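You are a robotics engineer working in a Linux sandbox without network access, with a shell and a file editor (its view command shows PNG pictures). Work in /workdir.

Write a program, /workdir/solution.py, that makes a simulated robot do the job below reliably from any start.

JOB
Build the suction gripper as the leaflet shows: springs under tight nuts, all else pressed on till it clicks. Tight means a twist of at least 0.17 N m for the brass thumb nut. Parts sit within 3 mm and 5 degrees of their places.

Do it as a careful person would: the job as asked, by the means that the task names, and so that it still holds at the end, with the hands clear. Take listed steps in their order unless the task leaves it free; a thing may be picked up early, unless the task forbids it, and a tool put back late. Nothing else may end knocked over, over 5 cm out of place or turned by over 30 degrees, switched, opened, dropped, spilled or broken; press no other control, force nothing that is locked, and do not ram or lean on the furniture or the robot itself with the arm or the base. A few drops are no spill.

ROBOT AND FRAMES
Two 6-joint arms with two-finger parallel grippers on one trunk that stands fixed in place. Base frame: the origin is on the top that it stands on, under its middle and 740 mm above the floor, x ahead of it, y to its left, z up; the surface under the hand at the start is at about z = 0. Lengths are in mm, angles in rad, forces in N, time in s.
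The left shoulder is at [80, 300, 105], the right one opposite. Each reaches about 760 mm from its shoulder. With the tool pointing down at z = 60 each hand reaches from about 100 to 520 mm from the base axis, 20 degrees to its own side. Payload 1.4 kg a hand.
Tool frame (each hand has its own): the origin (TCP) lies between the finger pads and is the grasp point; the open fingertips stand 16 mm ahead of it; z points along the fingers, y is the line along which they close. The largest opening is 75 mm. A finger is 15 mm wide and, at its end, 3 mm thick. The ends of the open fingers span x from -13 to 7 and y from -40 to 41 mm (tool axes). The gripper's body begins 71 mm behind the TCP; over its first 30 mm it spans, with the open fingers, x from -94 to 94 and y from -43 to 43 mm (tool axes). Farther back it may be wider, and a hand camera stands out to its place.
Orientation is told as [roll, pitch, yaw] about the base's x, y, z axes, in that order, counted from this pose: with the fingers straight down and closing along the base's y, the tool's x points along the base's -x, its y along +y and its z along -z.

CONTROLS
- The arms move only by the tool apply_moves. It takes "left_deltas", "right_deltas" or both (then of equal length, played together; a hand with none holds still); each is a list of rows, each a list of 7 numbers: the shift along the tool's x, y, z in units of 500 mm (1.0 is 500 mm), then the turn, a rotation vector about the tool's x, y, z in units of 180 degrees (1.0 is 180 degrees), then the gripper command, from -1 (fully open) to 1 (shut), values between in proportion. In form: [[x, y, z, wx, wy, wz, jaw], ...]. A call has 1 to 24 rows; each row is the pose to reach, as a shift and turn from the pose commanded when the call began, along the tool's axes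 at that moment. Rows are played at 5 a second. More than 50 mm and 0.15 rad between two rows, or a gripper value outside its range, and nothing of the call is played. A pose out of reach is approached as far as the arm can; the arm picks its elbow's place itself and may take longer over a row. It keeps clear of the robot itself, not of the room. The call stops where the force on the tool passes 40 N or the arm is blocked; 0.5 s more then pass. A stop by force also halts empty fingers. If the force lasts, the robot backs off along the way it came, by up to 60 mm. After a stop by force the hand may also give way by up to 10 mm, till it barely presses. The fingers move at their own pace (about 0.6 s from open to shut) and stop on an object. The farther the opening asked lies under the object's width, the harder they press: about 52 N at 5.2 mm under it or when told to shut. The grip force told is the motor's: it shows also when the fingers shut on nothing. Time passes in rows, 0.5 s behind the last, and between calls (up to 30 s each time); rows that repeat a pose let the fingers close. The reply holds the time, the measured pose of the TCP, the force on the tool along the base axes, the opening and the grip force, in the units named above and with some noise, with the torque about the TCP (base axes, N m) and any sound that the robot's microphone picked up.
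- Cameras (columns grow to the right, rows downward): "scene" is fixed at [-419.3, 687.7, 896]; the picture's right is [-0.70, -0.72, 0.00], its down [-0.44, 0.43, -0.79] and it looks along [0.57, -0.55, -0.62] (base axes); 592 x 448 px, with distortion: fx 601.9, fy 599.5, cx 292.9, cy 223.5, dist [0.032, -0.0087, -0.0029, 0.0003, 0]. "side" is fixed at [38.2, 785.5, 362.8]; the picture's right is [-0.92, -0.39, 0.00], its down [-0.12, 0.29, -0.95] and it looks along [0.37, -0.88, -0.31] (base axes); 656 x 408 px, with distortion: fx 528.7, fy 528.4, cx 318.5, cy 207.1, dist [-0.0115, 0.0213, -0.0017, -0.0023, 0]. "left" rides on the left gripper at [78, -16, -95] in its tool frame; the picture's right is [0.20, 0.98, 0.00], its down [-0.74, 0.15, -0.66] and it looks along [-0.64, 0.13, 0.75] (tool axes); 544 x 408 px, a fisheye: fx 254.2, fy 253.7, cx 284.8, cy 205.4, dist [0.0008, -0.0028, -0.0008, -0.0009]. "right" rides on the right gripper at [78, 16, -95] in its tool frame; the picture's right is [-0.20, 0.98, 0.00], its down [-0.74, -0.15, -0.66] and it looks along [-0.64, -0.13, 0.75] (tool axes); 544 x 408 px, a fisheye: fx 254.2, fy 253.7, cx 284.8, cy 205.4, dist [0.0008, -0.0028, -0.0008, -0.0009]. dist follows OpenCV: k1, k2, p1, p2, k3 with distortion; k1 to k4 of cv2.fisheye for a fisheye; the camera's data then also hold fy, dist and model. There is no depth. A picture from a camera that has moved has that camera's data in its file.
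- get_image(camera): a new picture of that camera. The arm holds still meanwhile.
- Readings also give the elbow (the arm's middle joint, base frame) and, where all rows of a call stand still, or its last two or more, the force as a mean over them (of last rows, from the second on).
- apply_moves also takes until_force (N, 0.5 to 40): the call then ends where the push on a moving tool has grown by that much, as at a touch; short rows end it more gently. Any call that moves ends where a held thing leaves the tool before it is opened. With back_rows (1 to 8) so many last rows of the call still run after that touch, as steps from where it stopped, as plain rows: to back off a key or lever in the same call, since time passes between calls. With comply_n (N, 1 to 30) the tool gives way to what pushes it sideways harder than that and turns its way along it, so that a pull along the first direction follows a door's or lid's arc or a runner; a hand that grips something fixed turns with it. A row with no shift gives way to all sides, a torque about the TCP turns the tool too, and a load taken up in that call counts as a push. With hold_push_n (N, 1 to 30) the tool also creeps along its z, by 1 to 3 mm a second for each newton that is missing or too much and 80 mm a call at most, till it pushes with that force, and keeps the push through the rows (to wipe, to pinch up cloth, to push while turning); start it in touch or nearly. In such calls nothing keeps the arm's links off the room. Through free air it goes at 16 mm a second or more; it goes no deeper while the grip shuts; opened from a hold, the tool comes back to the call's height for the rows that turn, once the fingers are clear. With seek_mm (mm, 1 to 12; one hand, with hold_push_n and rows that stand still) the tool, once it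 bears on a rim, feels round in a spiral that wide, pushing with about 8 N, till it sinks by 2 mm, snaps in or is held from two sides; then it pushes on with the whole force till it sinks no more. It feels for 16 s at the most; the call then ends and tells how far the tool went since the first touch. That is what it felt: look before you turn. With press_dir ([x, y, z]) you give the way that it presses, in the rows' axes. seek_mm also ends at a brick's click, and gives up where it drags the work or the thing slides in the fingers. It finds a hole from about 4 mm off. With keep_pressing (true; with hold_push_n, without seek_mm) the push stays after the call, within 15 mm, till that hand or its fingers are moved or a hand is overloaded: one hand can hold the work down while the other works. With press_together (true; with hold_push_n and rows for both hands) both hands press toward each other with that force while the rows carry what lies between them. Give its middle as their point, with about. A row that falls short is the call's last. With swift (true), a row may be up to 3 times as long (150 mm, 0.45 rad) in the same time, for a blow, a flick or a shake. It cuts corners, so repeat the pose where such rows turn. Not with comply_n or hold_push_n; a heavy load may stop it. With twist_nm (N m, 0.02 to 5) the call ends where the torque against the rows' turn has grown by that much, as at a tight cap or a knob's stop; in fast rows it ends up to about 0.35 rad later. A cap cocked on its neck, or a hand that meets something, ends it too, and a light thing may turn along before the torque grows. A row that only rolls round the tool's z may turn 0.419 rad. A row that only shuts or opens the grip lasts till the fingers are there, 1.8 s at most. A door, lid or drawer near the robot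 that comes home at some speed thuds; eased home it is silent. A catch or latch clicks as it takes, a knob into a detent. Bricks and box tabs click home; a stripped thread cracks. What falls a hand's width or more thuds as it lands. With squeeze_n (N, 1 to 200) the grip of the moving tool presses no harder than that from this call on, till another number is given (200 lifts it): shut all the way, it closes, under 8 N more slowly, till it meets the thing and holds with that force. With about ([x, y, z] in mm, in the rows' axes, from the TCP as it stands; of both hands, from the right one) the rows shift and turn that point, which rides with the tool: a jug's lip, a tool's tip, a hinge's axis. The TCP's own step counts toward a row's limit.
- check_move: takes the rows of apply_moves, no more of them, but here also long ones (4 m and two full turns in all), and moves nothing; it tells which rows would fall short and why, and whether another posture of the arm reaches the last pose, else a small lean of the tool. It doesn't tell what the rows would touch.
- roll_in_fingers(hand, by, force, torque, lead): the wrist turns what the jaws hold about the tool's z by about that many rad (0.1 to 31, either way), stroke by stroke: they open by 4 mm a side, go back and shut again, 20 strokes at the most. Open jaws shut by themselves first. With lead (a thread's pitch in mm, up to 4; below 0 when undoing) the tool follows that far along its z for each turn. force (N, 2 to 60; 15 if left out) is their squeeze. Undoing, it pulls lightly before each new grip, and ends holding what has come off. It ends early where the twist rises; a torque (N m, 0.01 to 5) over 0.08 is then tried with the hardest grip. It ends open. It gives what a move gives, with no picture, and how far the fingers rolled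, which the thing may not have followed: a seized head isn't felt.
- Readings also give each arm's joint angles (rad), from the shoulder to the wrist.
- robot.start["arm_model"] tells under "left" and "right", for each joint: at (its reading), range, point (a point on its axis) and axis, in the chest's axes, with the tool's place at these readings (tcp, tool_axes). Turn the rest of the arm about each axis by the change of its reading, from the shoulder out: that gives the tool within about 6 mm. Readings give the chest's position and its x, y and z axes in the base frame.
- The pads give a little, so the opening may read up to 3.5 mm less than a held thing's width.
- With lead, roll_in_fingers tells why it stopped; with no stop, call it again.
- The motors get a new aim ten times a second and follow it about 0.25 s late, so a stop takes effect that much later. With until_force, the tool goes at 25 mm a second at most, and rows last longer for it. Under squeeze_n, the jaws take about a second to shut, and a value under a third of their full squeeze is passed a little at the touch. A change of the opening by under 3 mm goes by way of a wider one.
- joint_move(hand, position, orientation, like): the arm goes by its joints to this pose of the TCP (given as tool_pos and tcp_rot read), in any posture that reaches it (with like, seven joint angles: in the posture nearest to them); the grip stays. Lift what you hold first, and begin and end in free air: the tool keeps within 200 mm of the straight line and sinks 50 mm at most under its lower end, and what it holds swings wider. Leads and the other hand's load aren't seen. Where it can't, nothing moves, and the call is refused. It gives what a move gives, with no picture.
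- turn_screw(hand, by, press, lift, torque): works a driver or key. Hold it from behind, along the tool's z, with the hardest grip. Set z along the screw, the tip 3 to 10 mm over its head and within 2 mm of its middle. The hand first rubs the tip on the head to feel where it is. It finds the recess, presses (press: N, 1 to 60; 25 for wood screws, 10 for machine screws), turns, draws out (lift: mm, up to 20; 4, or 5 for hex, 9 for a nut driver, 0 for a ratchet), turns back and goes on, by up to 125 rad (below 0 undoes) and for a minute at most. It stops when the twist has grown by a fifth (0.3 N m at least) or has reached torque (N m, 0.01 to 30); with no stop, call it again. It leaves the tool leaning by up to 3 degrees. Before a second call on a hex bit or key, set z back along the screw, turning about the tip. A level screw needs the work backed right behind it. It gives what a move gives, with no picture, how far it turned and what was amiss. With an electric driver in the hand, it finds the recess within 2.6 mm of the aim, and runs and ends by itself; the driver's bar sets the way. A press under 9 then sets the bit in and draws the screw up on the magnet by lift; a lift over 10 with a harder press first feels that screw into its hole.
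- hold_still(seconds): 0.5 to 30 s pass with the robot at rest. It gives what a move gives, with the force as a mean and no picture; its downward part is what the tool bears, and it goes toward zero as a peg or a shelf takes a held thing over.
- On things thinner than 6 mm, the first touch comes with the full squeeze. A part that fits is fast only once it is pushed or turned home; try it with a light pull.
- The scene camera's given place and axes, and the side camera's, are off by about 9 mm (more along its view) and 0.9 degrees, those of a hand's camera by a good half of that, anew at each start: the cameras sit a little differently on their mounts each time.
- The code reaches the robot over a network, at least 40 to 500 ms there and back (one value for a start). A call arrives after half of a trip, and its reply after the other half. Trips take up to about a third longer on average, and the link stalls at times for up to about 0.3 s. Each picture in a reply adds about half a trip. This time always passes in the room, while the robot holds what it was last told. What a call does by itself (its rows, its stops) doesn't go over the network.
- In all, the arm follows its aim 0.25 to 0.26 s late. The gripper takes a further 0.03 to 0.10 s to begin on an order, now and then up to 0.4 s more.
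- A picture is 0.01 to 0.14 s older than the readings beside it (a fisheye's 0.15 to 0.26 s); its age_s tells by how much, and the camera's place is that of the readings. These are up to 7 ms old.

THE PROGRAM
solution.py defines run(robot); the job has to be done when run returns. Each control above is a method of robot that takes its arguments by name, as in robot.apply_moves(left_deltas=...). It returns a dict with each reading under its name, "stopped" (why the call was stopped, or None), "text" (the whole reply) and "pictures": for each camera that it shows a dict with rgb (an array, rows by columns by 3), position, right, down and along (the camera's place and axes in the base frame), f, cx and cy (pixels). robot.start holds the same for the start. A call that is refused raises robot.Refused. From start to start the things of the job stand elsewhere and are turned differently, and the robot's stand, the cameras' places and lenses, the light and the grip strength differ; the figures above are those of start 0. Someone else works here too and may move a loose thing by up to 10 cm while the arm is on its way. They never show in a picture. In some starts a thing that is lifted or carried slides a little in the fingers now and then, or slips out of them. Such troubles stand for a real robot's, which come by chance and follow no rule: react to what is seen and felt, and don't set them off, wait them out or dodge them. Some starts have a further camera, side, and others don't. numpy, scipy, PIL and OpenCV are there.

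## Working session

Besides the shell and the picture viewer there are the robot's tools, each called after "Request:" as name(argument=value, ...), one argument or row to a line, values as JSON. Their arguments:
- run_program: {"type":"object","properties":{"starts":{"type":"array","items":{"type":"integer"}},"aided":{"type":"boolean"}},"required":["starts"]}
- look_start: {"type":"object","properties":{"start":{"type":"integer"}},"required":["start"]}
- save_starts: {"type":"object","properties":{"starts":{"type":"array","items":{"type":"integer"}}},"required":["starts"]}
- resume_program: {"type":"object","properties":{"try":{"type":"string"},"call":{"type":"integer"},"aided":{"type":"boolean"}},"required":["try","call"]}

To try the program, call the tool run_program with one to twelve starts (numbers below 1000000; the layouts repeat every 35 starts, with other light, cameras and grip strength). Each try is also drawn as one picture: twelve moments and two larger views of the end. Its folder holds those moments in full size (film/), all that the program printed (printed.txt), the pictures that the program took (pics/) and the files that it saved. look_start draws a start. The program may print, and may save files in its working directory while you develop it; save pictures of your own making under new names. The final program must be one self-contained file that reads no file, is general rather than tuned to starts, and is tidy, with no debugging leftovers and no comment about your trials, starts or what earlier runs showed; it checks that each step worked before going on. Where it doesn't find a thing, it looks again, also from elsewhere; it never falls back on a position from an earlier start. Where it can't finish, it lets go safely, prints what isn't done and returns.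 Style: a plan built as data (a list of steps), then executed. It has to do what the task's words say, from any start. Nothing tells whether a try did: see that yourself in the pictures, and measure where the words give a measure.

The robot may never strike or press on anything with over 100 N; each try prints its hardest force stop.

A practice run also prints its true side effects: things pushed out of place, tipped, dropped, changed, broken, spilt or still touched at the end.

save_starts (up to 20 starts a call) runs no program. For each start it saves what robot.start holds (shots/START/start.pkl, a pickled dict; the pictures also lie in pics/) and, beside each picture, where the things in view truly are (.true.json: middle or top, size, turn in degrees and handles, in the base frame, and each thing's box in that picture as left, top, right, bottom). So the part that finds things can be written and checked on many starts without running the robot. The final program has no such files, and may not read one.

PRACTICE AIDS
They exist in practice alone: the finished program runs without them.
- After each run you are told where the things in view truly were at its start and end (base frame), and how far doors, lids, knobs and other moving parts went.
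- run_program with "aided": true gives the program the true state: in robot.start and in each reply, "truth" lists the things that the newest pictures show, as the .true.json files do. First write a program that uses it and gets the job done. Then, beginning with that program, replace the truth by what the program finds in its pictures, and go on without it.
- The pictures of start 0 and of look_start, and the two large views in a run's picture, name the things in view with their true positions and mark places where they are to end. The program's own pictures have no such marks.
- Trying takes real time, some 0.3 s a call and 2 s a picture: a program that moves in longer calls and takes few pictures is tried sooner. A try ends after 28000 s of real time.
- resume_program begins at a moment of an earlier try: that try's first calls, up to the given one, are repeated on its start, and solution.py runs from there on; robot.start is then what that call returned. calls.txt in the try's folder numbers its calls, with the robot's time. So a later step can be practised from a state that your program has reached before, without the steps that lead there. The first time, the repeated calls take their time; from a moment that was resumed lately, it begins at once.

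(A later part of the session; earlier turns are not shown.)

View /workdir/v/a.png

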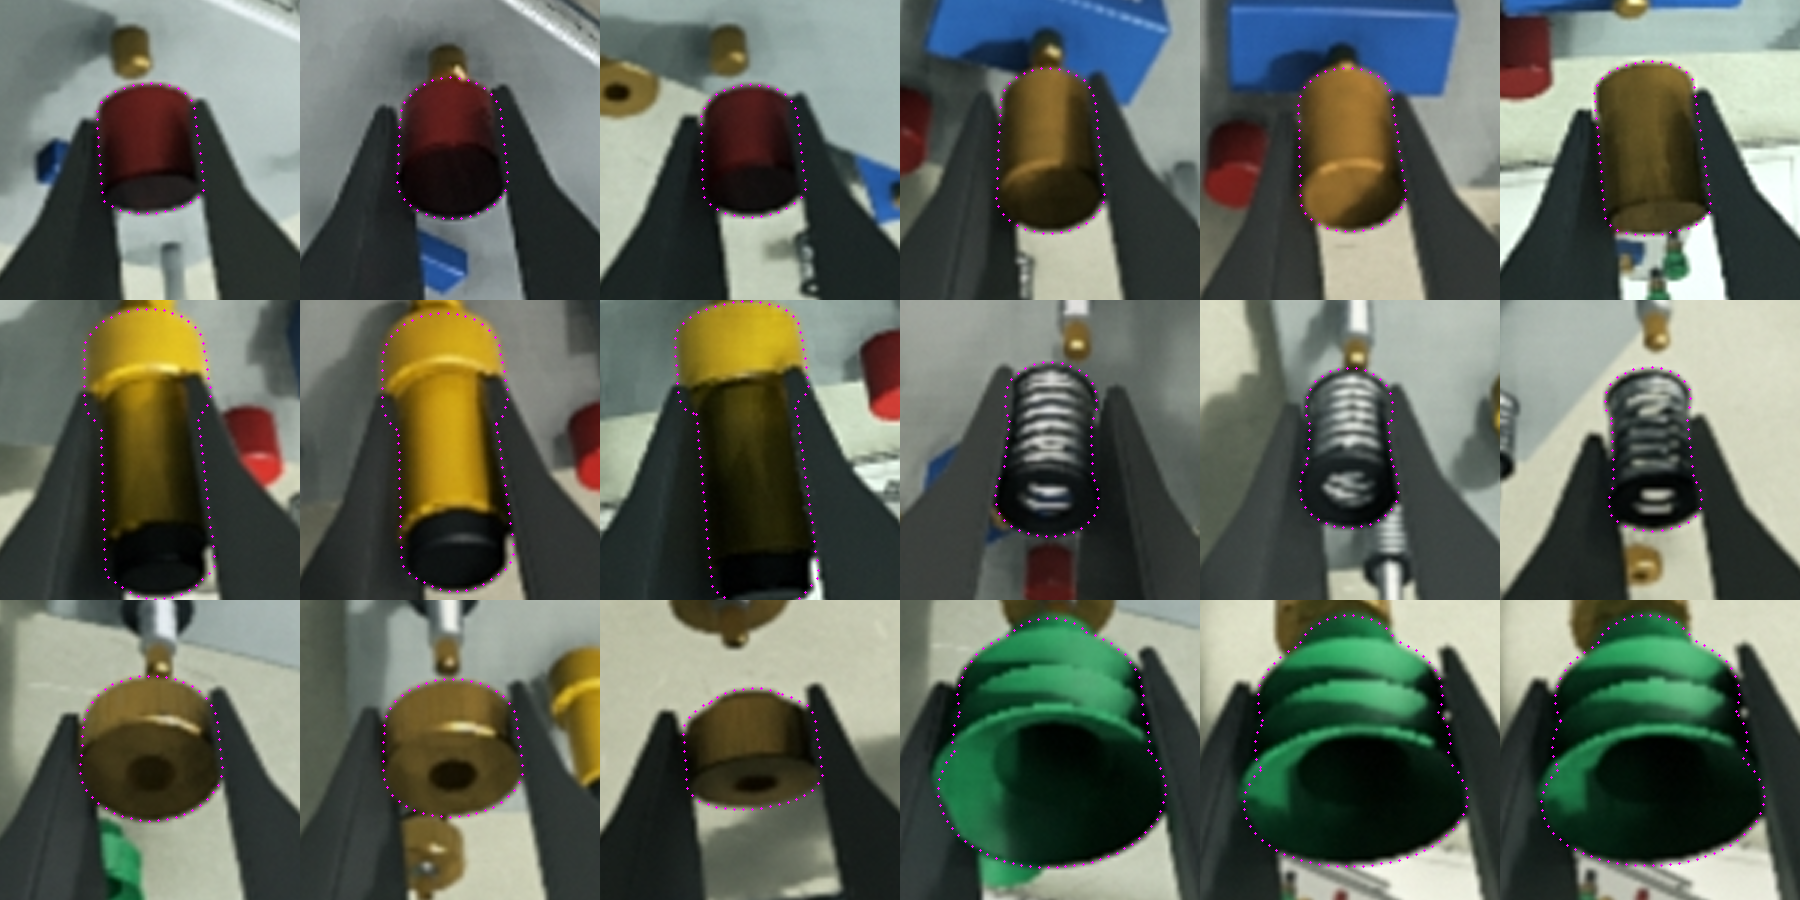

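```bash
cd /workdir; ls; wc -l src/*; cat src/a_head.py src/b_things.py
```

```text
__pycache__
aim.py
base0.py
calib.pkl
cams0.pkl
dev.py
devhead.py
devplates.py
e1.py
e1m.py
e2m.py
e3m.py
e4m.py
e4s.py
ed.py
hand.pkl
kin.py
last.sh
lay.py
lin.pkl
m1.py
mk.sh
mont.py
obs.pkl
off.py
pics
plates.pkl
runs
setaim.sh
shots
solution.py
src
src_v1
src_v2
st.py
st2.py
st3.py
start0
t1.py
t10.py
t11.py
t12.py
t13.py
t14.py
t2.py
t20.py
t21.py
t22.py
t23.py
t24.py
t25.py
t26.py
t27.py
t28.py
t29.py
t3.py
t4.py
t5.py
t6.py
t7.py
t8.py
t9.py
v
vis0.py
x1.py
xh.py
   81 src/a_head.py
  164 src/b_things.py
  405 src/c_vis.py
  164 src/d_arm.py
  211 src/e_bench.py
  163 src/f_plan.py
  308 src/g_work.py
 1496 total
"""Builds the suction gripper of the leaflet with two soft arms and their hand cameras.

The arms are calibrated against their own fingers and the gripper plate, the loose parts are
mapped, and the leaflet's steps are worked off from a list. Lengths are in mm, angles in rad.
A pose is a pair (position, rotation matrix).
"""
from collections import Counter
from contextlib import suppress
from copy import copy, deepcopy
from dataclasses import dataclass
from functools import cache
from itertools import product

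import cv2
import numpy as np
from scipy.spatial.transform import Rotation

cv2.setNumThreads(1)
norm = np.linalg.norm
UP = np.array([0.0, 0.0, 1.0])


class Trouble(Exception):
    """A step did not go as it should."""


class Stopped(Trouble):
    """A move ended early."""


# ---------------------------------------------------------------- geometry

def rx(a):
    c, s = np.cos(a), np.sin(a)
    return np.array([[1, 0, 0], [0, c, -s], [0, s, c]])


def ry(a):
    c, s = np.cos(a), np.sin(a)
    return np.array([[c, 0, s], [0, 1, 0], [-s, 0, c]])


def rz(a):
    c, s = np.cos(a), np.sin(a)
    return np.array([[c, -s, 0], [s, c, 0], [0, 0, 1]])


def turn(vector):
    return cv2.Rodrigues(np.array(vector, float))[0]


def turn_of(matrix):
    return Rotation.from_matrix(matrix).as_rotvec()


def wrap(angle, period=2 * np.pi):
    return (angle + period / 2) % period - period / 2


def chain(a, b):
    return a[0] + a[1] @ b[0], a[1] @ b[1]


def invert(pose):
    return -pose[1].T @ pose[0], pose[1].T


def raised(pose, height):
    return pose[0] + height * UP, pose[1]


def lathe(*rings):
    """Corner points of a convex solid of revolution, from (radius, height) pairs."""
    angles = np.linspace(0, 2 * np.pi, 32, endpoint=False)
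    return np.array([(r * np.cos(a), r * np.sin(a), z) for r, z in rings for a in angles])


def block(length, width, bottom, top):
    return np.array(list(product((-length / 2, length / 2), (-width / 2, width / 2), (bottom, top))))


# ---------------------------------------------------------------- the kit

@dataclass(frozen=True, eq=False)
class Kind:
    """A sort of thing. Its origin is the middle of its underside."""
    name: str
    colour: str
    solids: list          # convex pieces
    radius: float
    height: float
    width: float = 0.0    # across the fingers
    pinch: float = 0.0    # height at which the fingertips hold it
    falls: tuple = ()     # attitudes other than upright in which it can rest
    marks: tuple = ()     # what tells its ends apart: colour, height, and whether it faces up or down
    coloured: float = 99  # height up to which its outline has its colour
    squeeze: float = 35   # N


UPRIGHT, LYING, UPSIDE_DOWN = np.eye(3), ry(np.pi / 2), ry(np.pi)
SOCKET = ("hole", 0, -1)

KEY = Kind("key", "blue", [block(32, 10, 5.5, 7)], 17, 7)
PEG = Kind("peg", "yellow", [lathe((6, 0), (6, 8.5), (5.5, 9))], 6, 9)
PORT = Kind("port", "yellow", [lathe((4, 0), (4, 6.8), (2.8, 8))], 4, 8)
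TIP = Kind("stud tip", "yellow", [lathe((3, 0), (3, 7), (2, 8))], 4, 8)

CAP = Kind("blanking cap", "red", [lathe((8.5, 0), (9, 1), (9, 17), (7.8, 18))], 9, 18, 18, 5,
           (LYING, UPSIDE_DOWN), (SOCKET,))
EJECTOR = Kind("vacuum ejector", "blue", [block(50, 24, 0, 24)], 28, 32, 24, 7,
               (rx(np.pi / 2), LYING), (("yellow", 30, 1),))
SILENCER = Kind("silencer", "yellow", [lathe((8.3, 0), (9, 1), (9, 25), (8, 26))], 9, 26, 18, 7,
                (LYING, UPSIDE_DOWN), (SOCKET,), squeeze=21)
PROBE = Kind("box probe", "yellow", [lathe((11, 0), (12, 1), (12, 13)), lathe((9, 12), (9, 48.5), (5.5, 52))],
             12, 52, 18, 18, (ry(1.64),), coloured=42)
SPRING = Kind("spring", "dark", [lathe((8.2, 0), (8.2, 2)), lathe((7.2, 1), (7.2, 25)), lathe((8.2, 24), (8.2, 26))],
              8.5, 26, 16, 7, (LYING,), squeeze=28)
NUT = Kind("brass thumb nut", "yellow", [lathe((8, 0), (8, 5)), lathe((11.5, 2.8), (12.4, 3.8), (12.4, 15), (11.5, 16))],
           12.5, 16, 25, 4, (LYING, UPSIDE_DOWN), (SOCKET, ("hole", 16, 1)))
CUP = Kind("suction cup", "green", [lathe((9.5, 0), (9.5, 14)), lathe((9, 8.5), (16.8, 13.5), (16.8, 25), (11, 29)),
                                    lathe((11, 28), (18.3, 37.4))], 18, 38, 36, 12, (LYING, UPSIDE_DOWN))
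KIT = {CAP: 2, EJECTOR: 1, SILENCER: 1, PROBE: 1, SPRING: 4, NUT: 4, CUP: 4}

PLATE_HALF = np.array([68.0, 108.0])
PLATE_TOP = 50.0
STUD_TOP = 102.0
EJECTOR_TOP = PLATE_TOP + 24
SPRING_TOP = PLATE_TOP + SPRING.height
THREAD_LENGTH, THREAD_PITCH = 7.5, 1.25
STUDS = ((45, 85), (45, -85), (-45, 85), (-45, -85))
PORTS = ((50, 0), (-50, 0))
KEY_AT, PEG_AT = (0, 24), (0, -38)
FITTINGS = ([(KEY, (*KEY_AT, PLATE_TOP)), (PEG, (*PEG_AT, PLATE_TOP))]
            + [(PORT, (*at, PLATE_TOP)) for at in PORTS]
            + [(TIP, (*at, STUD_TOP - TIP.height)) for at in STUDS])


# ---------------------------------------------------------------- the arm's build

DOWN = np.diag([-1.0, 1.0, -1.0])
JOINT_MIN = np.array([-2.583, -1.536, 0.38, -1.536, 0.035, -2.059])
JOINT_MAX = np.array([3.019, 2.059, 3.054, 1.536, 3.107, 2.059])
UPPER_ARM, FOREARM, FOREARM_BEND = 264.07, np.hypot(245, 60), np.arctan2(60, 245)
WRIST, HAND, TCP_OFFSET = 74.0, 166.27, 44.0
FULL_GAP, FINGER_END = 75.0, 16.0
# Sections through a finger: z, front x, back x, and y of the inner, outer front and outer back edge.
FINGER = np.array([(16, 5.9, -6.1, 0.0, 2.8, 2.0), (-10.5, 5.8, -29.3, 0.75, 7.5, 4.0),
                   (-45, 6.0, -61.3, 3.2, 21.6, 6.0), (-62, 6.0, -77.0, 4.4, 24.0, 22.0)])


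def shoulder(side):
    """The point of the first joint's axis at shoulder height; side is 1 (left) or -1 (right)."""
    return np.array([60.0, 300.0 * side, 105.0])


def forward(q, side):
    R = rz(-side * q[0])
    p = shoulder(side) + 20 * R[:, 0]
    R = R @ ry(q[1])
    p = p + UPPER_ARM * R[:, 2]
    R = R @ ry(q[2] - np.pi / 2)
    p = p + R @ (245, 0, 60)
    R = R @ ry(q[3] - np.pi / 2)
    p = p - WRIST * R[:, 2]
    R = R @ rx(side * (q[4] - np.pi / 2)) @ rz(side * q[5])
    return p + R @ (-TCP_OFFSET, 0, -HAND), R @ DOWN


def inverse(pose, side):
    """Joint angles of a pose. One that is too far away gives a stretched elbow, out of its range."""
    p, R = pose
    w = p - TCP_OFFSET * R[:, 0] - HAND * R[:, 2] - shoulder(side)
    azimuth = np.arctan2(w[1], w[0])
    M = rz(-azimuth) @ R @ DOWN
    pitch, roll, spin = np.arctan2(M[0, 2], M[2, 2]), -np.arcsin(M[1, 2]), np.arctan2(M[1, 0], M[1, 1])
    r = np.hypot(w[0], w[1]) - 20 + WRIST * np.sin(pitch)
    z = w[2] + WRIST * np.cos(pitch)
    bend = np.arccos(min(1, max(-1, (r * r + z * z - UPPER_ARM ** 2 - FOREARM ** 2) / (2 * UPPER_ARM * FOREARM))))
    upper = np.arctan2(r, z) - np.arctan2(FOREARM * np.sin(bend), UPPER_ARM + FOREARM * np.cos(bend))
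    elbow = bend + FOREARM_BEND
    return np.array([-side * azimuth, upper, elbow, pitch - upper - elbow + np.pi,
                     side * roll + np.pi / 2, side * spin])


def joint_room(q):
    """How far the joint nearest to an end of its range is from it."""
    return min((q - JOINT_MIN).min(), (JOINT_MAX - q).min())


def finger_solids(gap, side):
    rings = [np.array([(front, inner, z), (front, outer, z), (back, rear, z), (back, inner, z)])
             for z, front, back, inner, outer, rear in FINGER]
    return [(np.vstack(pair) + (0, gap / 2, 0)) * (1, side, 1) for pair in zip(rings, rings[1:])]


@cache
def hand_points(gap, side):
    """Points all over the fingers, the gripper's body and the camera, in the tool's frame."""
    points = []
    for z in np.r_[16:-30:-6, -32:-63:-10]:
        front, back, inner, outer, rear = (np.interp(-z, -FINGER[:, 0], column) for column in FINGER.T[1:])
        for share in np.linspace(0, 1, int((front - back) / 12) + 2):
            points += [(front + share * (back - front), way * (gap / 2 + y), z)
                       for way in (1, -1) for y in (inner, outer + share * (rear - outer))]
    points += product(np.linspace(-94, 6, 8), np.linspace(-48, 48, 7), (-68,))
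    points += product((-94, -44, 6), (-48, 0, 48), (-110, -160))
    points += product((62, 78, 94), np.array([-16, 0, 16]) - 16 * side, (-78, -112))
    return np.array(points, float)


def body_room(q, side, gap):
    """How far the hand is from its own arm's base and upper arm."""
    p, R = forward(q, side)
    points = (hand_points(gap, side) @ R.T + p - shoulder(side)) @ rz(-side * q[0])
    base = np.hypot(np.hypot(points[:, 0], points[:, 1]), np.maximum(points[:, 2], 0)) - 72
    points = (points - (20, 0, 0)) @ ry(q[1])
    link = np.hypot(np.hypot(points[:, 0], points[:, 1]), np.minimum(points[:, 2], 0)) - 60
    return min(base.min(), link.min())


def attitude(yaw, lean):
    """The tool pointing down, or by lean towards the direction yaw, with its fingers closing level."""
    return rz(yaw) @ ry(-lean) @ DOWN


def resting(kind, place, R):
    """The pose of a part that has an attitude, its middle over a place, and its lowest point at that height."""
    middle = R[:, 2] * kind.height / 2
    return place - (*middle[:2], (np.vstack(kind.solids) @ R[2]).min()), R


def heading(side, p):
    return np.arctan2(*(p[:2] - shoulder(side)[:2])[::-1])


def distance(side, p):
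    return norm(p[:2] - shoulder(side)[:2])


def slope(function, x, step=1e-4):
    """Value and Jacobian of a function."""
    value = function(x)
    return value, np.array([(function(x + step * e) - value) / step for e in np.eye(len(x))]).T
```

```bash
cd /workdir; cat src/c_vis.py
```

```text
# ---------------------------------------------------------------- pictures

@dataclass
class Fit:
    """The outcome of fitting an outline to a picture."""
    values: np.ndarray
    spread: np.ndarray    # covariance of the values
    support: float        # share of the visible outline that lies on an edge
    visible: float        # share of the outline that is in view


class View:
    """A hand camera's picture, with the arm's state at that time."""

    def __init__(self, picture, side, q, slack, gap):
        self.side, self.q, self.slack, self.gap = side, q, slack, gap
        self.rgb = picture["rgb"]
        self.focal = np.array([picture["f"], picture["fy"]])
        self.centre = np.array([picture["cx"], picture["cy"]])
        self.bulge = np.r_[np.array(picture["dist"])[3::-1], 1.0]
        self.camera = self.mount = self.hidden = self.balanced = None
        self.maps, self.close = {}, False

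    def lens(self, points):
        """Pixels of points in the camera's frame."""
        r = np.hypot(points[..., 0], points[..., 1]) + 1e-9
        angle = np.arctan2(r, points[..., 2])
        bent = angle * np.polyval(self.bulge, np.minimum(angle, 1.3) ** 2)
        return points[..., :2] * (bent / r)[..., None] * self.focal + self.centre

    def pixel(self, points):
        return self.lens((np.asarray(points, float) - self.camera[0]) @ self.camera[1])

    def ground(self, pixels, height):
        """Where the rays through pixels meet a level plane."""
        m = (np.asarray(pixels, float) - self.centre) / self.focal
        bent = np.hypot(m[..., 0], m[..., 1]) + 1e-9
        angle = bent
        for _ in range(4):
            angle = bent / np.polyval(self.bulge, np.minimum(angle, 1.3) ** 2)
        ray = np.concatenate([m * (np.sin(angle) / bent)[..., None], np.cos(angle)[..., None]], -1)
        ray = ray @ self.camera[1].T
        return self.camera[0] + ray * ((height - self.camera[0][2]) / np.minimum(ray[..., 2], -1e-3))[..., None]

    def paint(self, mask, solids, pose):
        """Fills in the silhouette of solids whose pose is given in the camera's frame."""
        for solid in solids:
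            rim = self.outline([solid], pose, 6)[1]
            cv2.fillPoly(mask, [np.round(rim * 8).astype(np.int32)], 1, shift=3)
        return mask

    def prepare(self, mount):
        """Masks the hand and the lens's rim, and takes the table's colour as white."""
        self.mount = mount
        rows, columns = np.indices(self.rgb.shape[:2])
        mask = (np.hypot(columns - columns.mean(), rows - rows.mean()) > 0.485 * columns.shape[1]).astype(np.uint8)
        body = block(96, 110, -110, -60) + (-42, 0, 0)
        self.paint(mask, finger_solids(self.gap, 1) + finger_solids(self.gap, -1) + [body], invert(mount))
        self.hidden = cv2.dilate(mask, np.ones((5, 5), np.uint8)) > 0
        rgb = self.rgb.astype(np.float32)
        sample = rgb[:240:4, ::4][~self.hidden[:240:4, ::4]]
        sample = sample[sample.max(1) >= min(70, np.median(sample))] + 1
        tint = sample / sample.mean(1, keepdims=True)
        warm = tint[:, 0] - tint[:, 2]
        low, high = np.percentile(warm, (50, 85))
        self.balanced = rgb / np.median(tint[(warm >= low) & (warm <= high)], 0)

    def behind(self, things):
        """The same view without what lies behind some (solids, pose) pairs."""
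        mask = np.zeros(self.hidden.shape, np.uint8)
        for solids, pose in things:
            pose = chain(invert(self.camera), pose)
            self.paint(mask, [solid for solid in solids if (solid @ pose[1][2] + pose[0][2]).min() > 5], pose)
        view = copy(self)
        view.hidden = self.hidden | (cv2.dilate(mask, np.ones((3, 3), np.uint8)) > 0)
        return view

    def up_close(self):
        """The same view for a part in the hand's shadow, which shows by the light that it takes away."""
        view = copy(self)
        view.maps, view.close = {}, True
        return view

    def shows(self, pixels):
        u, v = np.round(pixels).astype(int).T
        rows, columns = self.hidden.shape
        inside = (u >= 3) & (u < columns - 3) & (v >= 3) & (v < rows - 3)
        return inside & ~self.hidden[np.clip(v, 0, rows - 1), np.clip(u, 0, columns - 1)]

    def has_table_round(self, part):
        """Whether a part's surroundings have the table's tint; the floor is bluer."""
        ring = self.pixel(part.middle + lathe((part.kind.radius + 22, 0)))
        ring = ring[self.shows(ring)]
        if len(ring) < 4:
            return False
        red, _, blue = (sample(channel, ring) for channel in cv2.split(self.balanced))
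        return np.median((blue - red) / (blue + 15)) < 0.075

    def colour(self, name):
        """Two maps of a colour: its amount, which mixes linearly at edges, and its share of the brightness."""
        if name not in self.maps:
            r, g, b = cv2.split(cv2.GaussianBlur(self.balanced, (0, 0), 0.7))
            bright = np.maximum(np.maximum(r, g), b)
            if name == "hole":
                self.maps[name] = -bright, -0.7 * np.log(bright + 10)
            elif self.close:
                left = without_glints({"red": g, "green": r, "blue": r, "yellow": b, "dark": bright}[name])
                self.maps[name] = -left, -0.35 * np.log(left + 15)
            elif name == "dark":
                bright = without_glints(bright)
                around = cv2.morphologyEx(bright, cv2.MORPH_CLOSE, np.ones((45, 45), np.uint8))
                self.maps[name] = -bright, (around - bright) / (around + 15) - 0.15
            else:
                amount = {"red": 1.5 * r - 2.25 * g + 0.75 * b, "green": g - r,
                          "blue": np.minimum(b - r, 2 * (b - g)), "yellow": np.minimum(r - b, 2 * (g - b))}[name]
                self.maps[name] = amount, amount / (bright + 15)
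        return self.maps[name]

    def blobs(self, colour):
        """The pixels at the hearts of a colour's patches, and the patches' half widths there."""
        mask = ((self.colour(colour)[1] > 0.2) & ~self.hidden).astype(np.uint8)
        cv2.drawContours(mask, cv2.findContours(mask, cv2.RETR_EXTERNAL, cv2.CHAIN_APPROX_SIMPLE)[0], -1, 1, -1)
        depth = cv2.GaussianBlur(cv2.distanceTransform(mask, cv2.DIST_L2, 5), (0, 0), 1.5)
        peaks = (depth == cv2.dilate(depth, np.ones((11, 11), np.uint8))) & (depth > 1.3)
        pixels = cv2.connectedComponentsWithStats(peaks.astype(np.uint8))[3][1:]
        return pixels, depth[tuple(np.round(pixels).astype(int).T[::-1])] + 1

    def outline(self, solids, pose, spacing=1.5):
        """The silhouette of solids posed in the camera's frame: own points, pixels, outward normals."""
        middle = pose[0] + pose[1] @ np.vstack(solids).mean(0)
        along = middle / norm(middle)
        right = np.array([along[2], 0, -along[0]]) / np.hypot(along[0], along[2])
        axes = np.array([right, np.cross(along, right), along]).T

        def flat(points):
            g = (points @ pose[1].T + pose[0]) @ axes
            return g[:, :2] / np.maximum(g[:, 2:], 1.0) * self.focal[0]

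        hulls = []
        for solid in solids:
            order = cv2.convexHull(flat(solid).astype(np.float32), returnPoints=False)[:, 0]
            corners = solid[np.r_[order, order[0]]]
            hulls.append((corners, flat(corners)))
        points, tangents = [], []
        for corners, hull in hulls:
            sides = np.diff(hull, axis=0)
            lengths = np.hypot(*sides.T)
            ends = np.r_[0, np.cumsum(lengths)]
            count = int(np.clip(ends[-1] / spacing, 12, 400))
            run = (np.arange(count) + 0.5) * ends[-1] / count
            i = np.searchsorted(ends, run) - 1
            tangent = corners[i + 1] - corners[i]
            point = corners[i] + tangent * ((run - ends[i]) / lengths[i])[:, None]
            outside = flat(point) + 0.3 * sides[i, ::-1] * (1, -1) / lengths[i, None]
            free = np.ones(count, bool)
            for _, other in hulls:
                if other is not hull:
                    e, d = np.diff(other, axis=0), outside[:, None] - other[:-1]
                    free &= ~(e[:, 0] * d[..., 1] > e[:, 1] * d[..., 0]).all(1)
            points.append(point[free])
            tangents.append(tangent[free])
        points, tangents = np.vstack(points), np.vstack(tangents)
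        pixels = self.lens(points @ pose[1].T + pose[0])
        step = self.lens((points + 1e-3 * tangents) @ pose[1].T + pose[0]) - pixels
        return points, pixels, step[:, ::-1] * (1, -1) / (norm(step, axis=1, keepdims=True) + 1e-12)

    def search(self, kind, pose, reach):
        """The shift, within reach pixels, that lays a thing's outline best on its colour's edges."""
        _, pixels, normals = self.outline(kind.solids, pose, 3)
        steps = np.arange(-int(reach), int(reach) + 1)
        shifts = np.stack(np.meshgrid(steps, steps), -1).reshape(-1, 2)
        shifts = shifts[np.hypot(*shifts.T) <= reach]
        share = self.colour(kind.colour)[1]
        spots = pixels + shifts[:, None]
        contrast = sample(share, spots - 1.5 * normals) - sample(share, spots + 1.5 * normals)
        contrast *= self.shows(spots.reshape(-1, 2)).reshape(contrast.shape)
        return shifts[np.tanh(contrast / 0.25).sum(1).argmax()]

    def fit(self, kind, posed, values, prior):
        """Fits the values of posed(values), a pose in the camera's frame; prior is their spread about zero."""
        amount, share = self.colour(kind.colour)
        # One more value: by how many pixels blur and shading swell the outline.
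        values, weight = np.r_[values, 0.0], np.diag(1 / np.r_[prior, 0.4] ** 2)
        for reach in (3, 2, 1.5):
            points, pixels, normals = self.outline(kind.solids, posed(values[:-1]))
            pixels = pixels + (values[-1] - 0.35) * normals
            visible = self.shows(pixels).mean()
            seen = self.shows(pixels) & (self.close | (points[:, 2] <= kind.coloured))
            if seen.sum() < 8:
                return Fit(values[:-1], np.linalg.inv(weight)[:-1, :-1], 0.0, 0.0)
            points, pixels, normals = points[seen], pixels[seen], normals[seen]

            def across(v):
                p, R = posed(v[:-1])
                return (self.lens(points @ R.T + p) * normals).sum(1) + v[-1]

            miss, sharp = find_edges(amount, pixels, normals, reach)
            edge = pixels + miss[:, None] * normals
            clear = (sharp > 0) & (sample(share, edge - 1.5 * normals) - sample(share, edge + 1.5 * normals) > 0.1)
            trust = clear / (1 + (3 * miss / reach) ** 2) * min(1, 40 / len(miss))
            J = slope(across, values)[1]
            spread = np.linalg.inv(J.T @ (J * trust[:, None]) + weight)
            step = spread @ (J.T @ (trust * miss) - weight @ values)
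            values = values + step
        return Fit(values[:-1], spread[:-1, :-1], np.mean(clear & (abs(miss - J @ step) < 0.9)), visible)

    def spot(self, kind, pose, reach):
        """Finds a thing near its expected pose: the pixel of its middle and the fit."""
        p, R = chain(invert(self.camera), pose)
        middle = p + R[:, 2] * kind.height / 2
        sideways = np.linalg.pinv(slope(self.lens, middle)[1])
        fit = self.fit(kind, lambda v: (p + sideways @ v, R), self.search(kind, (p, R), reach), (50, 50))
        return self.lens(middle + sideways @ fit.values), fit

    def marked(self, kind, pose):
        """Above zero if the hole or port that should face the camera shows, below zero if it does not."""
        p, R = pose
        for colour, height, way in kind.marks:
            centre = p + height * R[:, 2]
            facing = way * R[:, 2] @ (self.camera[0] - centre) / norm(self.camera[0] - centre)
            inner, outer = (self.pixel(centre + lathe((radius, 0)) @ R.T) for radius in (2.6, 5.8))
            if facing > (0.4 if colour == "hole" else 0.0) and self.shows(outer).all():
                share = self.colour(colour)[1]
                return np.tanh(((sample(share, inner) - sample(share, outer)).mean() - 0.08) / 0.3)
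        return 0.0


def without_glints(image):
    return cv2.morphologyEx(image, cv2.MORPH_OPEN, cv2.getStructuringElement(cv2.MORPH_ELLIPSE, (5, 5)))


def sample(image, pixels):
    spots = np.asarray(pixels, np.float32)
    rows = spots.reshape(len(spots), -1, 2)
    return cv2.remap(image, rows, None, cv2.INTER_LINEAR, borderMode=cv2.BORDER_REPLICATE).reshape(spots.shape[:-1])


def find_edges(image, pixels, normals, reach):
    """Along each normal, how far out the image falls most steeply, and by how much."""
    steps = np.arange(-reach - 1.25, reach + 1.3, 0.5)
    profile = sample(image, pixels[:, None] + normals[:, None] * steps[:, None])
    fall = profile[:, :-3] - profile[:, 3:]
    best = fall[:, 1:-1].argmax(1) + 1
    before, peak, after = (fall[np.arange(len(best)), best + k] for k in (-1, 0, 1))
    between = np.clip((before - after) / np.minimum(before - 2 * peak + after, -1e-6), -1, 1)
    return steps[best] + 0.75 + 0.25 * between, peak * ((peak >= before) & (peak >= after))


def shifted_mount(mount, error):
    return mount[0] + error[:3], turn(error[3:]) @ mount[1]


def fit_mount(views, mount):
    """How the camera truly sits on the hand, from the open fingers in several pictures: error, covariance."""
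    view = views[0]
    dark = -cv2.GaussianBlur(np.mean([v.rgb.mean(2, dtype=np.float32) for v in views], 0), (0, 0), 0.7)
    weight = np.diag(1 / np.array([6, 6, 6, 0.007, 0.007, 0.007]) ** 2)

    def rim(side, error, upto):
        points, pixels, normals = view.outline(finger_solids(view.gap, side)[:2], invert(shifted_mount(mount, error)))
        keep = points[:, 2] > upto
        return points[keep], pixels[keep], normals[keep]

    def seen(points, error):
        p, R = shifted_mount(mount, error)
        return view.lens((points - p) @ R)

    error = np.zeros(6)
    shifts = np.mgrid[-45:46, -45:46].reshape(2, -1).T
    found = []
    for side in (1, -1):
        _, pixels, normals = rim(side, error, -12)
        spots = pixels + shifts[:, None]
        contrast = sample(dark, spots - 2 * normals) - sample(dark, spots + 2 * normals)
        found.append(shifts[np.minimum(contrast, 60).sum(1).argmax()])
    tips = np.array([(3, side * view.gap / 2, 8) for side in (1, -1)])
    J = slope(lambda e: seen(tips, e).ravel(), error)[1]
    error = np.linalg.solve(J.T @ J + weight, J.T @ np.concatenate(found))
    for reach in (8, 6, 5, 4, 3, 2, 2):
        points, pixels, normals = (np.vstack(both) for both in zip(rim(1, error, -40), rim(-1, error, -40)))
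        miss, sharp = find_edges(dark, pixels, normals, reach)
        trust = 0.5 * (sharp > 6) / (1 + (4 * miss / reach) ** 2)
        J = slope(lambda e: (seen(points, e) * normals).sum(1), error)[1]
        spread = np.linalg.inv(J.T @ (J * trust[:, None]) + weight)
        error = error + spread @ (J.T @ (trust * miss) - weight @ error)
    if np.mean((sharp > 6) & (abs(miss) < 1)) < 0.5:
        raise Trouble("the fingers could not be made out in a hand camera's pictures")
    return error, spread + np.diag([0.05, 0.02, 0.05, 0, 0, 0])


# ---------------------------------------------------------------- calibration

class Calibration:
    """A Kalman filter over the plate's place and the ways in which each arm differs from its readings."""
    ZERO, SHIFT, TILT, SAG, PLAY, MOUNT, LOCAL = (slice(a, b) for a, b in (
        (0, 6), (6, 9), (9, 11), (11, 14), (14, 20), (20, 26), (26, 32)))
    SIZE = 32
    LOCAL_SPREAD = np.array([0.9, 0.9, 0.9, 0.0035, 0.0035, 0.0035])
    BACKLASH = np.array([2.2, 1.4, 0.4, 1.5, 2.1, 1.7]) / 1000
    REST = np.array([0.0, 0.44, 1.33, 1.37, 1.56, 0.0])

    def __init__(self, mounts):
        self.mounts = mounts
        mean = np.zeros(self.SIZE)
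        mean[self.TILT] = 0, -0.014
        mean[self.SAG] = 0.006, 0.004, 0.012
        mean[self.PLAY] = -self.BACKLASH
        spread = np.r_[0.01, 0.02, 0.02, 0.06, 0.03, 0.03, [6] * 3, 0.008, 0.012, 0.005, 0.012, 0.012,
                       [0.0008] * 6, [6] * 3, [0.007] * 3, self.LOCAL_SPREAD]
        self.x = np.r_[0, 0, 0, mean, mean]
        self.P = np.diag(np.r_[30, 30, 0.06, spread, spread] ** 2)
        self.last = {1: self.REST, -1: self.REST}

    def index(self, side, part=slice(None)):
        return (3 + (side < 0) * self.SIZE + np.arange(self.SIZE))[part]

    def own(self, side):
        return self.x[self.index(side)]

    def set_mount(self, side, error, spread):
        i = self.index(side, self.MOUNT)
        self.x[i], self.P[np.ix_(i, i)] = error, spread

    def nearness(self, side, q):
        """How much of the error seen in the last picture still holds in another posture."""
        return np.exp(-0.03 - norm((q - self.last[side]) * (1, 1, 1, 1, 1, 0.4)) / 0.8)

    def tool(self, side, q, slack, own=None):
        """The tool's true pose; slack tells, from -1 to 1, which way each joint last turned."""
        own = self.own(side) if own is None else own
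        upper, fore = 1.05 * np.sin(q[1]), np.sin(q[1] + q[2] - FOREARM_BEND) + 0.3 * np.sin(q[1:4].sum())
        sag = own[self.SAG]
        bent = q + own[self.ZERO] + own[self.PLAY] * slack + (0, sag[0] * upper + sag[1] * fore, sag[2] * fore, 0, 0, 0)
        p, R = forward(bent, side)
        # Joint zeros turn the hand but leave its place at rest about right.
        p = p - forward(self.REST + own[self.ZERO], side)[0] + forward(self.REST, side)[0]
        tilt, foot = turn((*own[self.TILT], 0)), shoulder(side)
        local = own[self.LOCAL] * self.nearness(side, q)
        return tilt @ (p - foot) + foot + own[self.SHIFT] + local[:3], turn(local[3:]) @ tilt @ R

    def joints(self, side, pose, slack=0.0, rounds=4):
        """The joint readings at which the tool truly has a pose."""
        asked = pose
        for _ in range(rounds):
            q = inverse(asked, side)
            read, true = forward(q, side), self.tool(side, q, slack)
            asked = pose[0] + read[0] - true[0], read[1] @ true[1].T @ pose[1]
        return inverse(asked, side)

    def mount(self, side, own=None):
        return shifted_mount(self.mounts[side], (self.own(side) if own is None else own)[self.MOUNT])

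    def camera(self, view, own=None):
        return chain(self.tool(view.side, view.q, view.slack, own), self.mount(view.side, own))

    def on_plate(self, at, plate=None):
        """The pose of a place on the plate; its x runs along the key."""
        x, y, yaw = self.x[:3] if plate is None else plate
        return np.array([x, y, 0]) + rz(yaw) @ at, rz(yaw + np.pi / 2)

    def observe(self, view, fittings):
        """Takes in the fittings that a picture shows and places its camera. Returns those that were found."""
        local, keep = self.index(view.side, self.LOCAL), self.nearness(view.side, view.q)
        self.x[local] *= keep
        self.P[local] *= keep
        self.P[:, local] *= keep
        self.P[local, local] += (1 - keep ** 2) * self.LOCAL_SPREAD ** 2
        self.last[view.side] = view.q
        used = np.r_[0:3, self.index(view.side)]
        middles = np.array([at + UP * kind.height / 2 for kind, at in fittings]).reshape(-1, 3)

        def predict(state):
            p, R = self.camera(view, state[3:])
            return view.lens((middles @ rz(state[2]).T + (*state[:2], 0) - p) @ R).ravel()

        found, J = [], None
        view.camera = self.camera(view)
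        for i, (kind, at) in enumerate(fittings):
            pose, rows = self.on_plate(at), slice(2 * i, 2 * i + 2)
            expected = predict(self.x[used])[rows]
            if norm(pose[0] - view.camera[0]) > (450 if kind in (KEY, PEG) else 340) or not view.shows(expected):
                continue
            if J is None:
                J = slope(predict, self.x[used], 1e-5)[1]
            H = np.zeros((2, len(self.x)))
            H[:, used] = J[rows]
            doubt = H @ self.P @ H.T
            reach = 2 + 3 * np.sqrt(np.linalg.eigvalsh(doubt)[1])
            if reach > {KEY: 200, PEG: 25}.get(kind, 14):
                continue
            pixel, fit = view.spot(kind, pose, min(reach, 45))
            doubt = doubt + fit.spread * 0.5 + np.eye(2) * (0.2 ** 2 + (0.02 * norm(pixel - expected)) ** 2)
            miss = pixel - expected
            if fit.visible < 0.8 or fit.support < 0.65 or miss @ np.linalg.solve(doubt, miss) > 20:
                continue
            gain = self.P @ H.T @ np.linalg.inv(doubt)
            self.x += gain @ miss
            self.P -= gain @ doubt @ gain.T
            view.camera = self.camera(view)
            found.append((kind, at))
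            if norm(miss) > 3:
                J = None
        return found
```

```bash
cd /workdir; cat src/d_arm.py
```

```text
# ---------------------------------------------------------------- moving an arm

PAD = np.array([-1.5, 0.0, 10.0])


class Arm:
    """One arm. Its joints trail their aims by friction, so each aim is set ahead by that much."""
    STIFFNESS = np.array([80, 80, 80, 10, 10, 10])    # N m / rad

    def __init__(self, robot, side, calibration, sounds):
        self.robot, self.side, self.calibration, self.sounds = robot, side, calibration, sounds
        self.name = "left" if side > 0 else "right"
        self.opening = FULL_GAP
        self.friction = np.ones(6)
        self.slack = np.zeros(6)
        self.aim = self.q = inverse(read_pose(robot.start, self.name), side)
        self.read(robot.start)

    def read(self, reply):
        self.reply, before = reply, self.q
        self.q = inverse(read_pose(reply, self.name), self.side)
        self.gap = reply[self.name + "_finger_gap"]
        self.force = np.array(reply[self.name + "_contact_force"])
        self.twist = reply[self.name + "_moment"][2]
        lag, drift = self.aim - self.q, (self.q - before) / Calibration.BACKLASH
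        self.slack = np.where(abs(lag) > 0.004, np.sign(lag), np.clip(self.slack + drift, -1, 1))
        self.listen(reply)

    def listen(self, reply):
        for line in reply["text"].split("\n"):
            if line.startswith("heard:"):
                self.sounds.update(line.replace(",", " ").split()[1:])

    @property
    def pose(self):
        return self.calibration.tool(self.side, self.q, self.slack)

    def lag(self, q, way):
        """How far joints that turn these ways (1, -1 or 0) trail their aims."""
        reach = distance(self.side, forward(q, self.side)[0])
        usual = np.where(way > 0, (6, 4 + 0.043 * reach, 17, 20, 15, 11), (6, 0.075 * reach, 20, 22, 15, 11))
        return way * self.friction * usual / 1000

    def joints(self, pose, rounds=3):
        return self.calibration.joints(self.side, pose, self.slack, rounds)

    def eased(self, pose):
        """The joints for a pose, with the tool tipped outward as far as it takes to reach it."""
        across = rz(heading(self.side, pose[0])) @ (0, -1, 0)
        for tip in np.arange(0, 1.3, 0.04):
            tipped = pose[0], turn(tip * across) @ pose[1]
            q = self.joints(tipped, 1)
            if q[3] < JOINT_MAX[3] - 0.045 and q[2] > JOINT_MIN[2] + 0.1:
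                break
        return np.clip(self.joints(tipped), JOINT_MIN + 0.03, JOINT_MAX - 0.03)

    def play(self, aims, **options):
        """Sends joint aims as rows, with more rows between those that lie too far apart."""
        steps, pace = [self.aim], 3.2 if options.get("swift") else 1
        for aim in np.clip(aims, JOINT_MIN + 0.012, JOINT_MAX - 0.012):
            a, b = forward(steps[-1], self.side), forward(aim, self.side)
            count = int(max(norm(a[0] - b[0]) / 42, norm(turn_of(a[1].T @ b[1])) / 0.135) / pace) + 1
            steps += list(np.linspace(steps[-1], aim, count + 1)[1:])
        for first in range(1, len(steps), 24):
            batch, back = steps[first:first + 24], invert(forward(self.aim, self.side))
            moves = [chain(back, forward(aim, self.side)) for aim in batch]
            rows = [[*(p / 500).tolist(), *(turn_of(R) / np.pi).tolist(), 1 - 2 * self.opening / FULL_GAP] for p, R in moves]
            try:
                reply = self.robot.apply_moves(**{self.name + "_deltas": rows}, **options)
            except self.robot.Refused as refusal:
                raise Trouble(f"a move of the {self.name} arm was refused: {refusal}") from refusal
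            self.aim = batch[-1]
            self.read(reply)
            if self.reply["stopped"] or "out of reach" in self.reply["text"]:
                why = self.reply["stopped"] or "a pose was out of reach"
                self.regain()
                raise Stopped(f"the {self.name} arm was stopped: {why}")

    def regain(self):
        """Gives the arm a known aim again after a call that has changed it."""
        self.aim = np.clip(self.q, JOINT_MIN + 0.03, JOINT_MAX - 0.03)
        p, R = forward(self.aim, self.side)
        angles = Rotation.from_matrix(R @ DOWN).as_euler("xyz")
        with suppress(self.robot.Refused):
            self.read(self.robot.joint_move(hand=self.name, position=p.tolist(), orientation=angles.tolist(),
                                            like=self.reply[self.name + "_joint angles"]))

    def follow(self, path, rest=1, load=None, **options):
        """Goes through joint readings, pushing with a load if one is given. Returns how each joint last turned."""
        aims, last, way = [], self.q, np.zeros(6)
        for q in path:
            moving = abs(q - last) > 0.002
            way, last = np.where(moving, np.sign(q - last), way), np.where(moving, q, last)
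            play = Calibration.BACKLASH * (way - self.slack) * abs(way)
            aims.append(last + play + self.lag(q, way) + (0 if load is None else self.strain(q, PAD, load)))
        self.play(aims + aims[-1:] * rest, **options)
        return way

    def strain(self, q, point, force, twist=0.0):
        """How far beyond q the aims must lie for a point of the tool's frame to push, and to twist clockwise."""
        def work(x):
            p, R = forward(x, self.side)
            return (p + R @ point) @ force / 1000 - turn_of(R @ forward(q, self.side)[1].T)[2] * twist

        return slope(work, q)[1] / self.STIFFNESS

    def line(self, start, end, step=33.0):
        """Joint readings along a straight line, bent where it would pass close by the arm's base."""
        turns = [turn_of(rz(-heading(self.side, p)) @ R @ DOWN) for p, R in (start, end)]
        nearest = min(220, distance(self.side, start[0]), distance(self.side, end[0]))
        sweep = heading(self.side, end[0]) - heading(self.side, start[0])
        count = int(max(norm(end[0] - start[0]) / step, norm(turns[1] - turns[0] + sweep * UP) / 0.115)) + 1
        path = []
        for share in np.arange(1, count + 1) / count:
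            p = start[0] + share * (end[0] - start[0])
            outward = rz(heading(self.side, p))
            p = p + outward[:, 0] * max(nearest - distance(self.side, p), 0)
            path.append(self.eased((p, outward @ turn(turns[0] + share * (turns[1] - turns[0])) @ DOWN)))
        return path

    def glide(self, pose, step=25.0):
        self.follow(self.line(self.pose, pose, step))

    def travel(self, pose, height):
        """Goes up to a height, across, and down to a pose."""
        start = self.pose
        up, over = (raised(end, max(height - end[0][2], 0)) for end in (start, pose))
        path = []
        for a, b, step in ((start, up, 22), (up, over, 36), (over, pose, 25)):
            if norm(a[0] - b[0]) > 2 or not np.allclose(a[1], b[1]):
                path += self.line(a, b, step)
                path += path[-1:]
        way = self.follow(path or [self.q])
        usual = self.lag(self.q, way)
        self.friction *= 1 + 0.1 * np.clip((self.aim - self.q - usual) * usual / (usual ** 2 + 0.006 ** 2), -0.5, 0.5)

    def settle(self, pose, within, step=25.0):
        """Glides to a pose and corrects what is left."""
        for _ in range(4):
            self.glide(pose, step)
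            if norm(self.pose[0] - pose[0]) < within:
                return

    def set_opening(self, opening, rows=2, **options):
        self.opening = opening
        self.play([self.aim] * rows, **options)

    def look(self):
        reply = self.robot.get_image(camera=self.name)
        self.listen(reply)
        return View(reply["pictures"][self.name], self.side, self.q, self.slack, self.gap)


def read_pose(reply, name):
    return np.array(reply[name + "_tool_pos"]), Rotation.from_euler("xyz", reply[name + "_tcp_rot"]).as_matrix() @ DOWN


def read_mount(reply, name):
    """Where a hand's camera is said to sit, in the tool's frame."""
    picture = reply["pictures"][name]
    axes = Rotation.from_matrix(np.array([picture["right"], picture["down"], picture["along"]]).T).as_matrix()
    return chain(invert(read_pose(reply, name)), (np.array(picture["position"]), axes))
```

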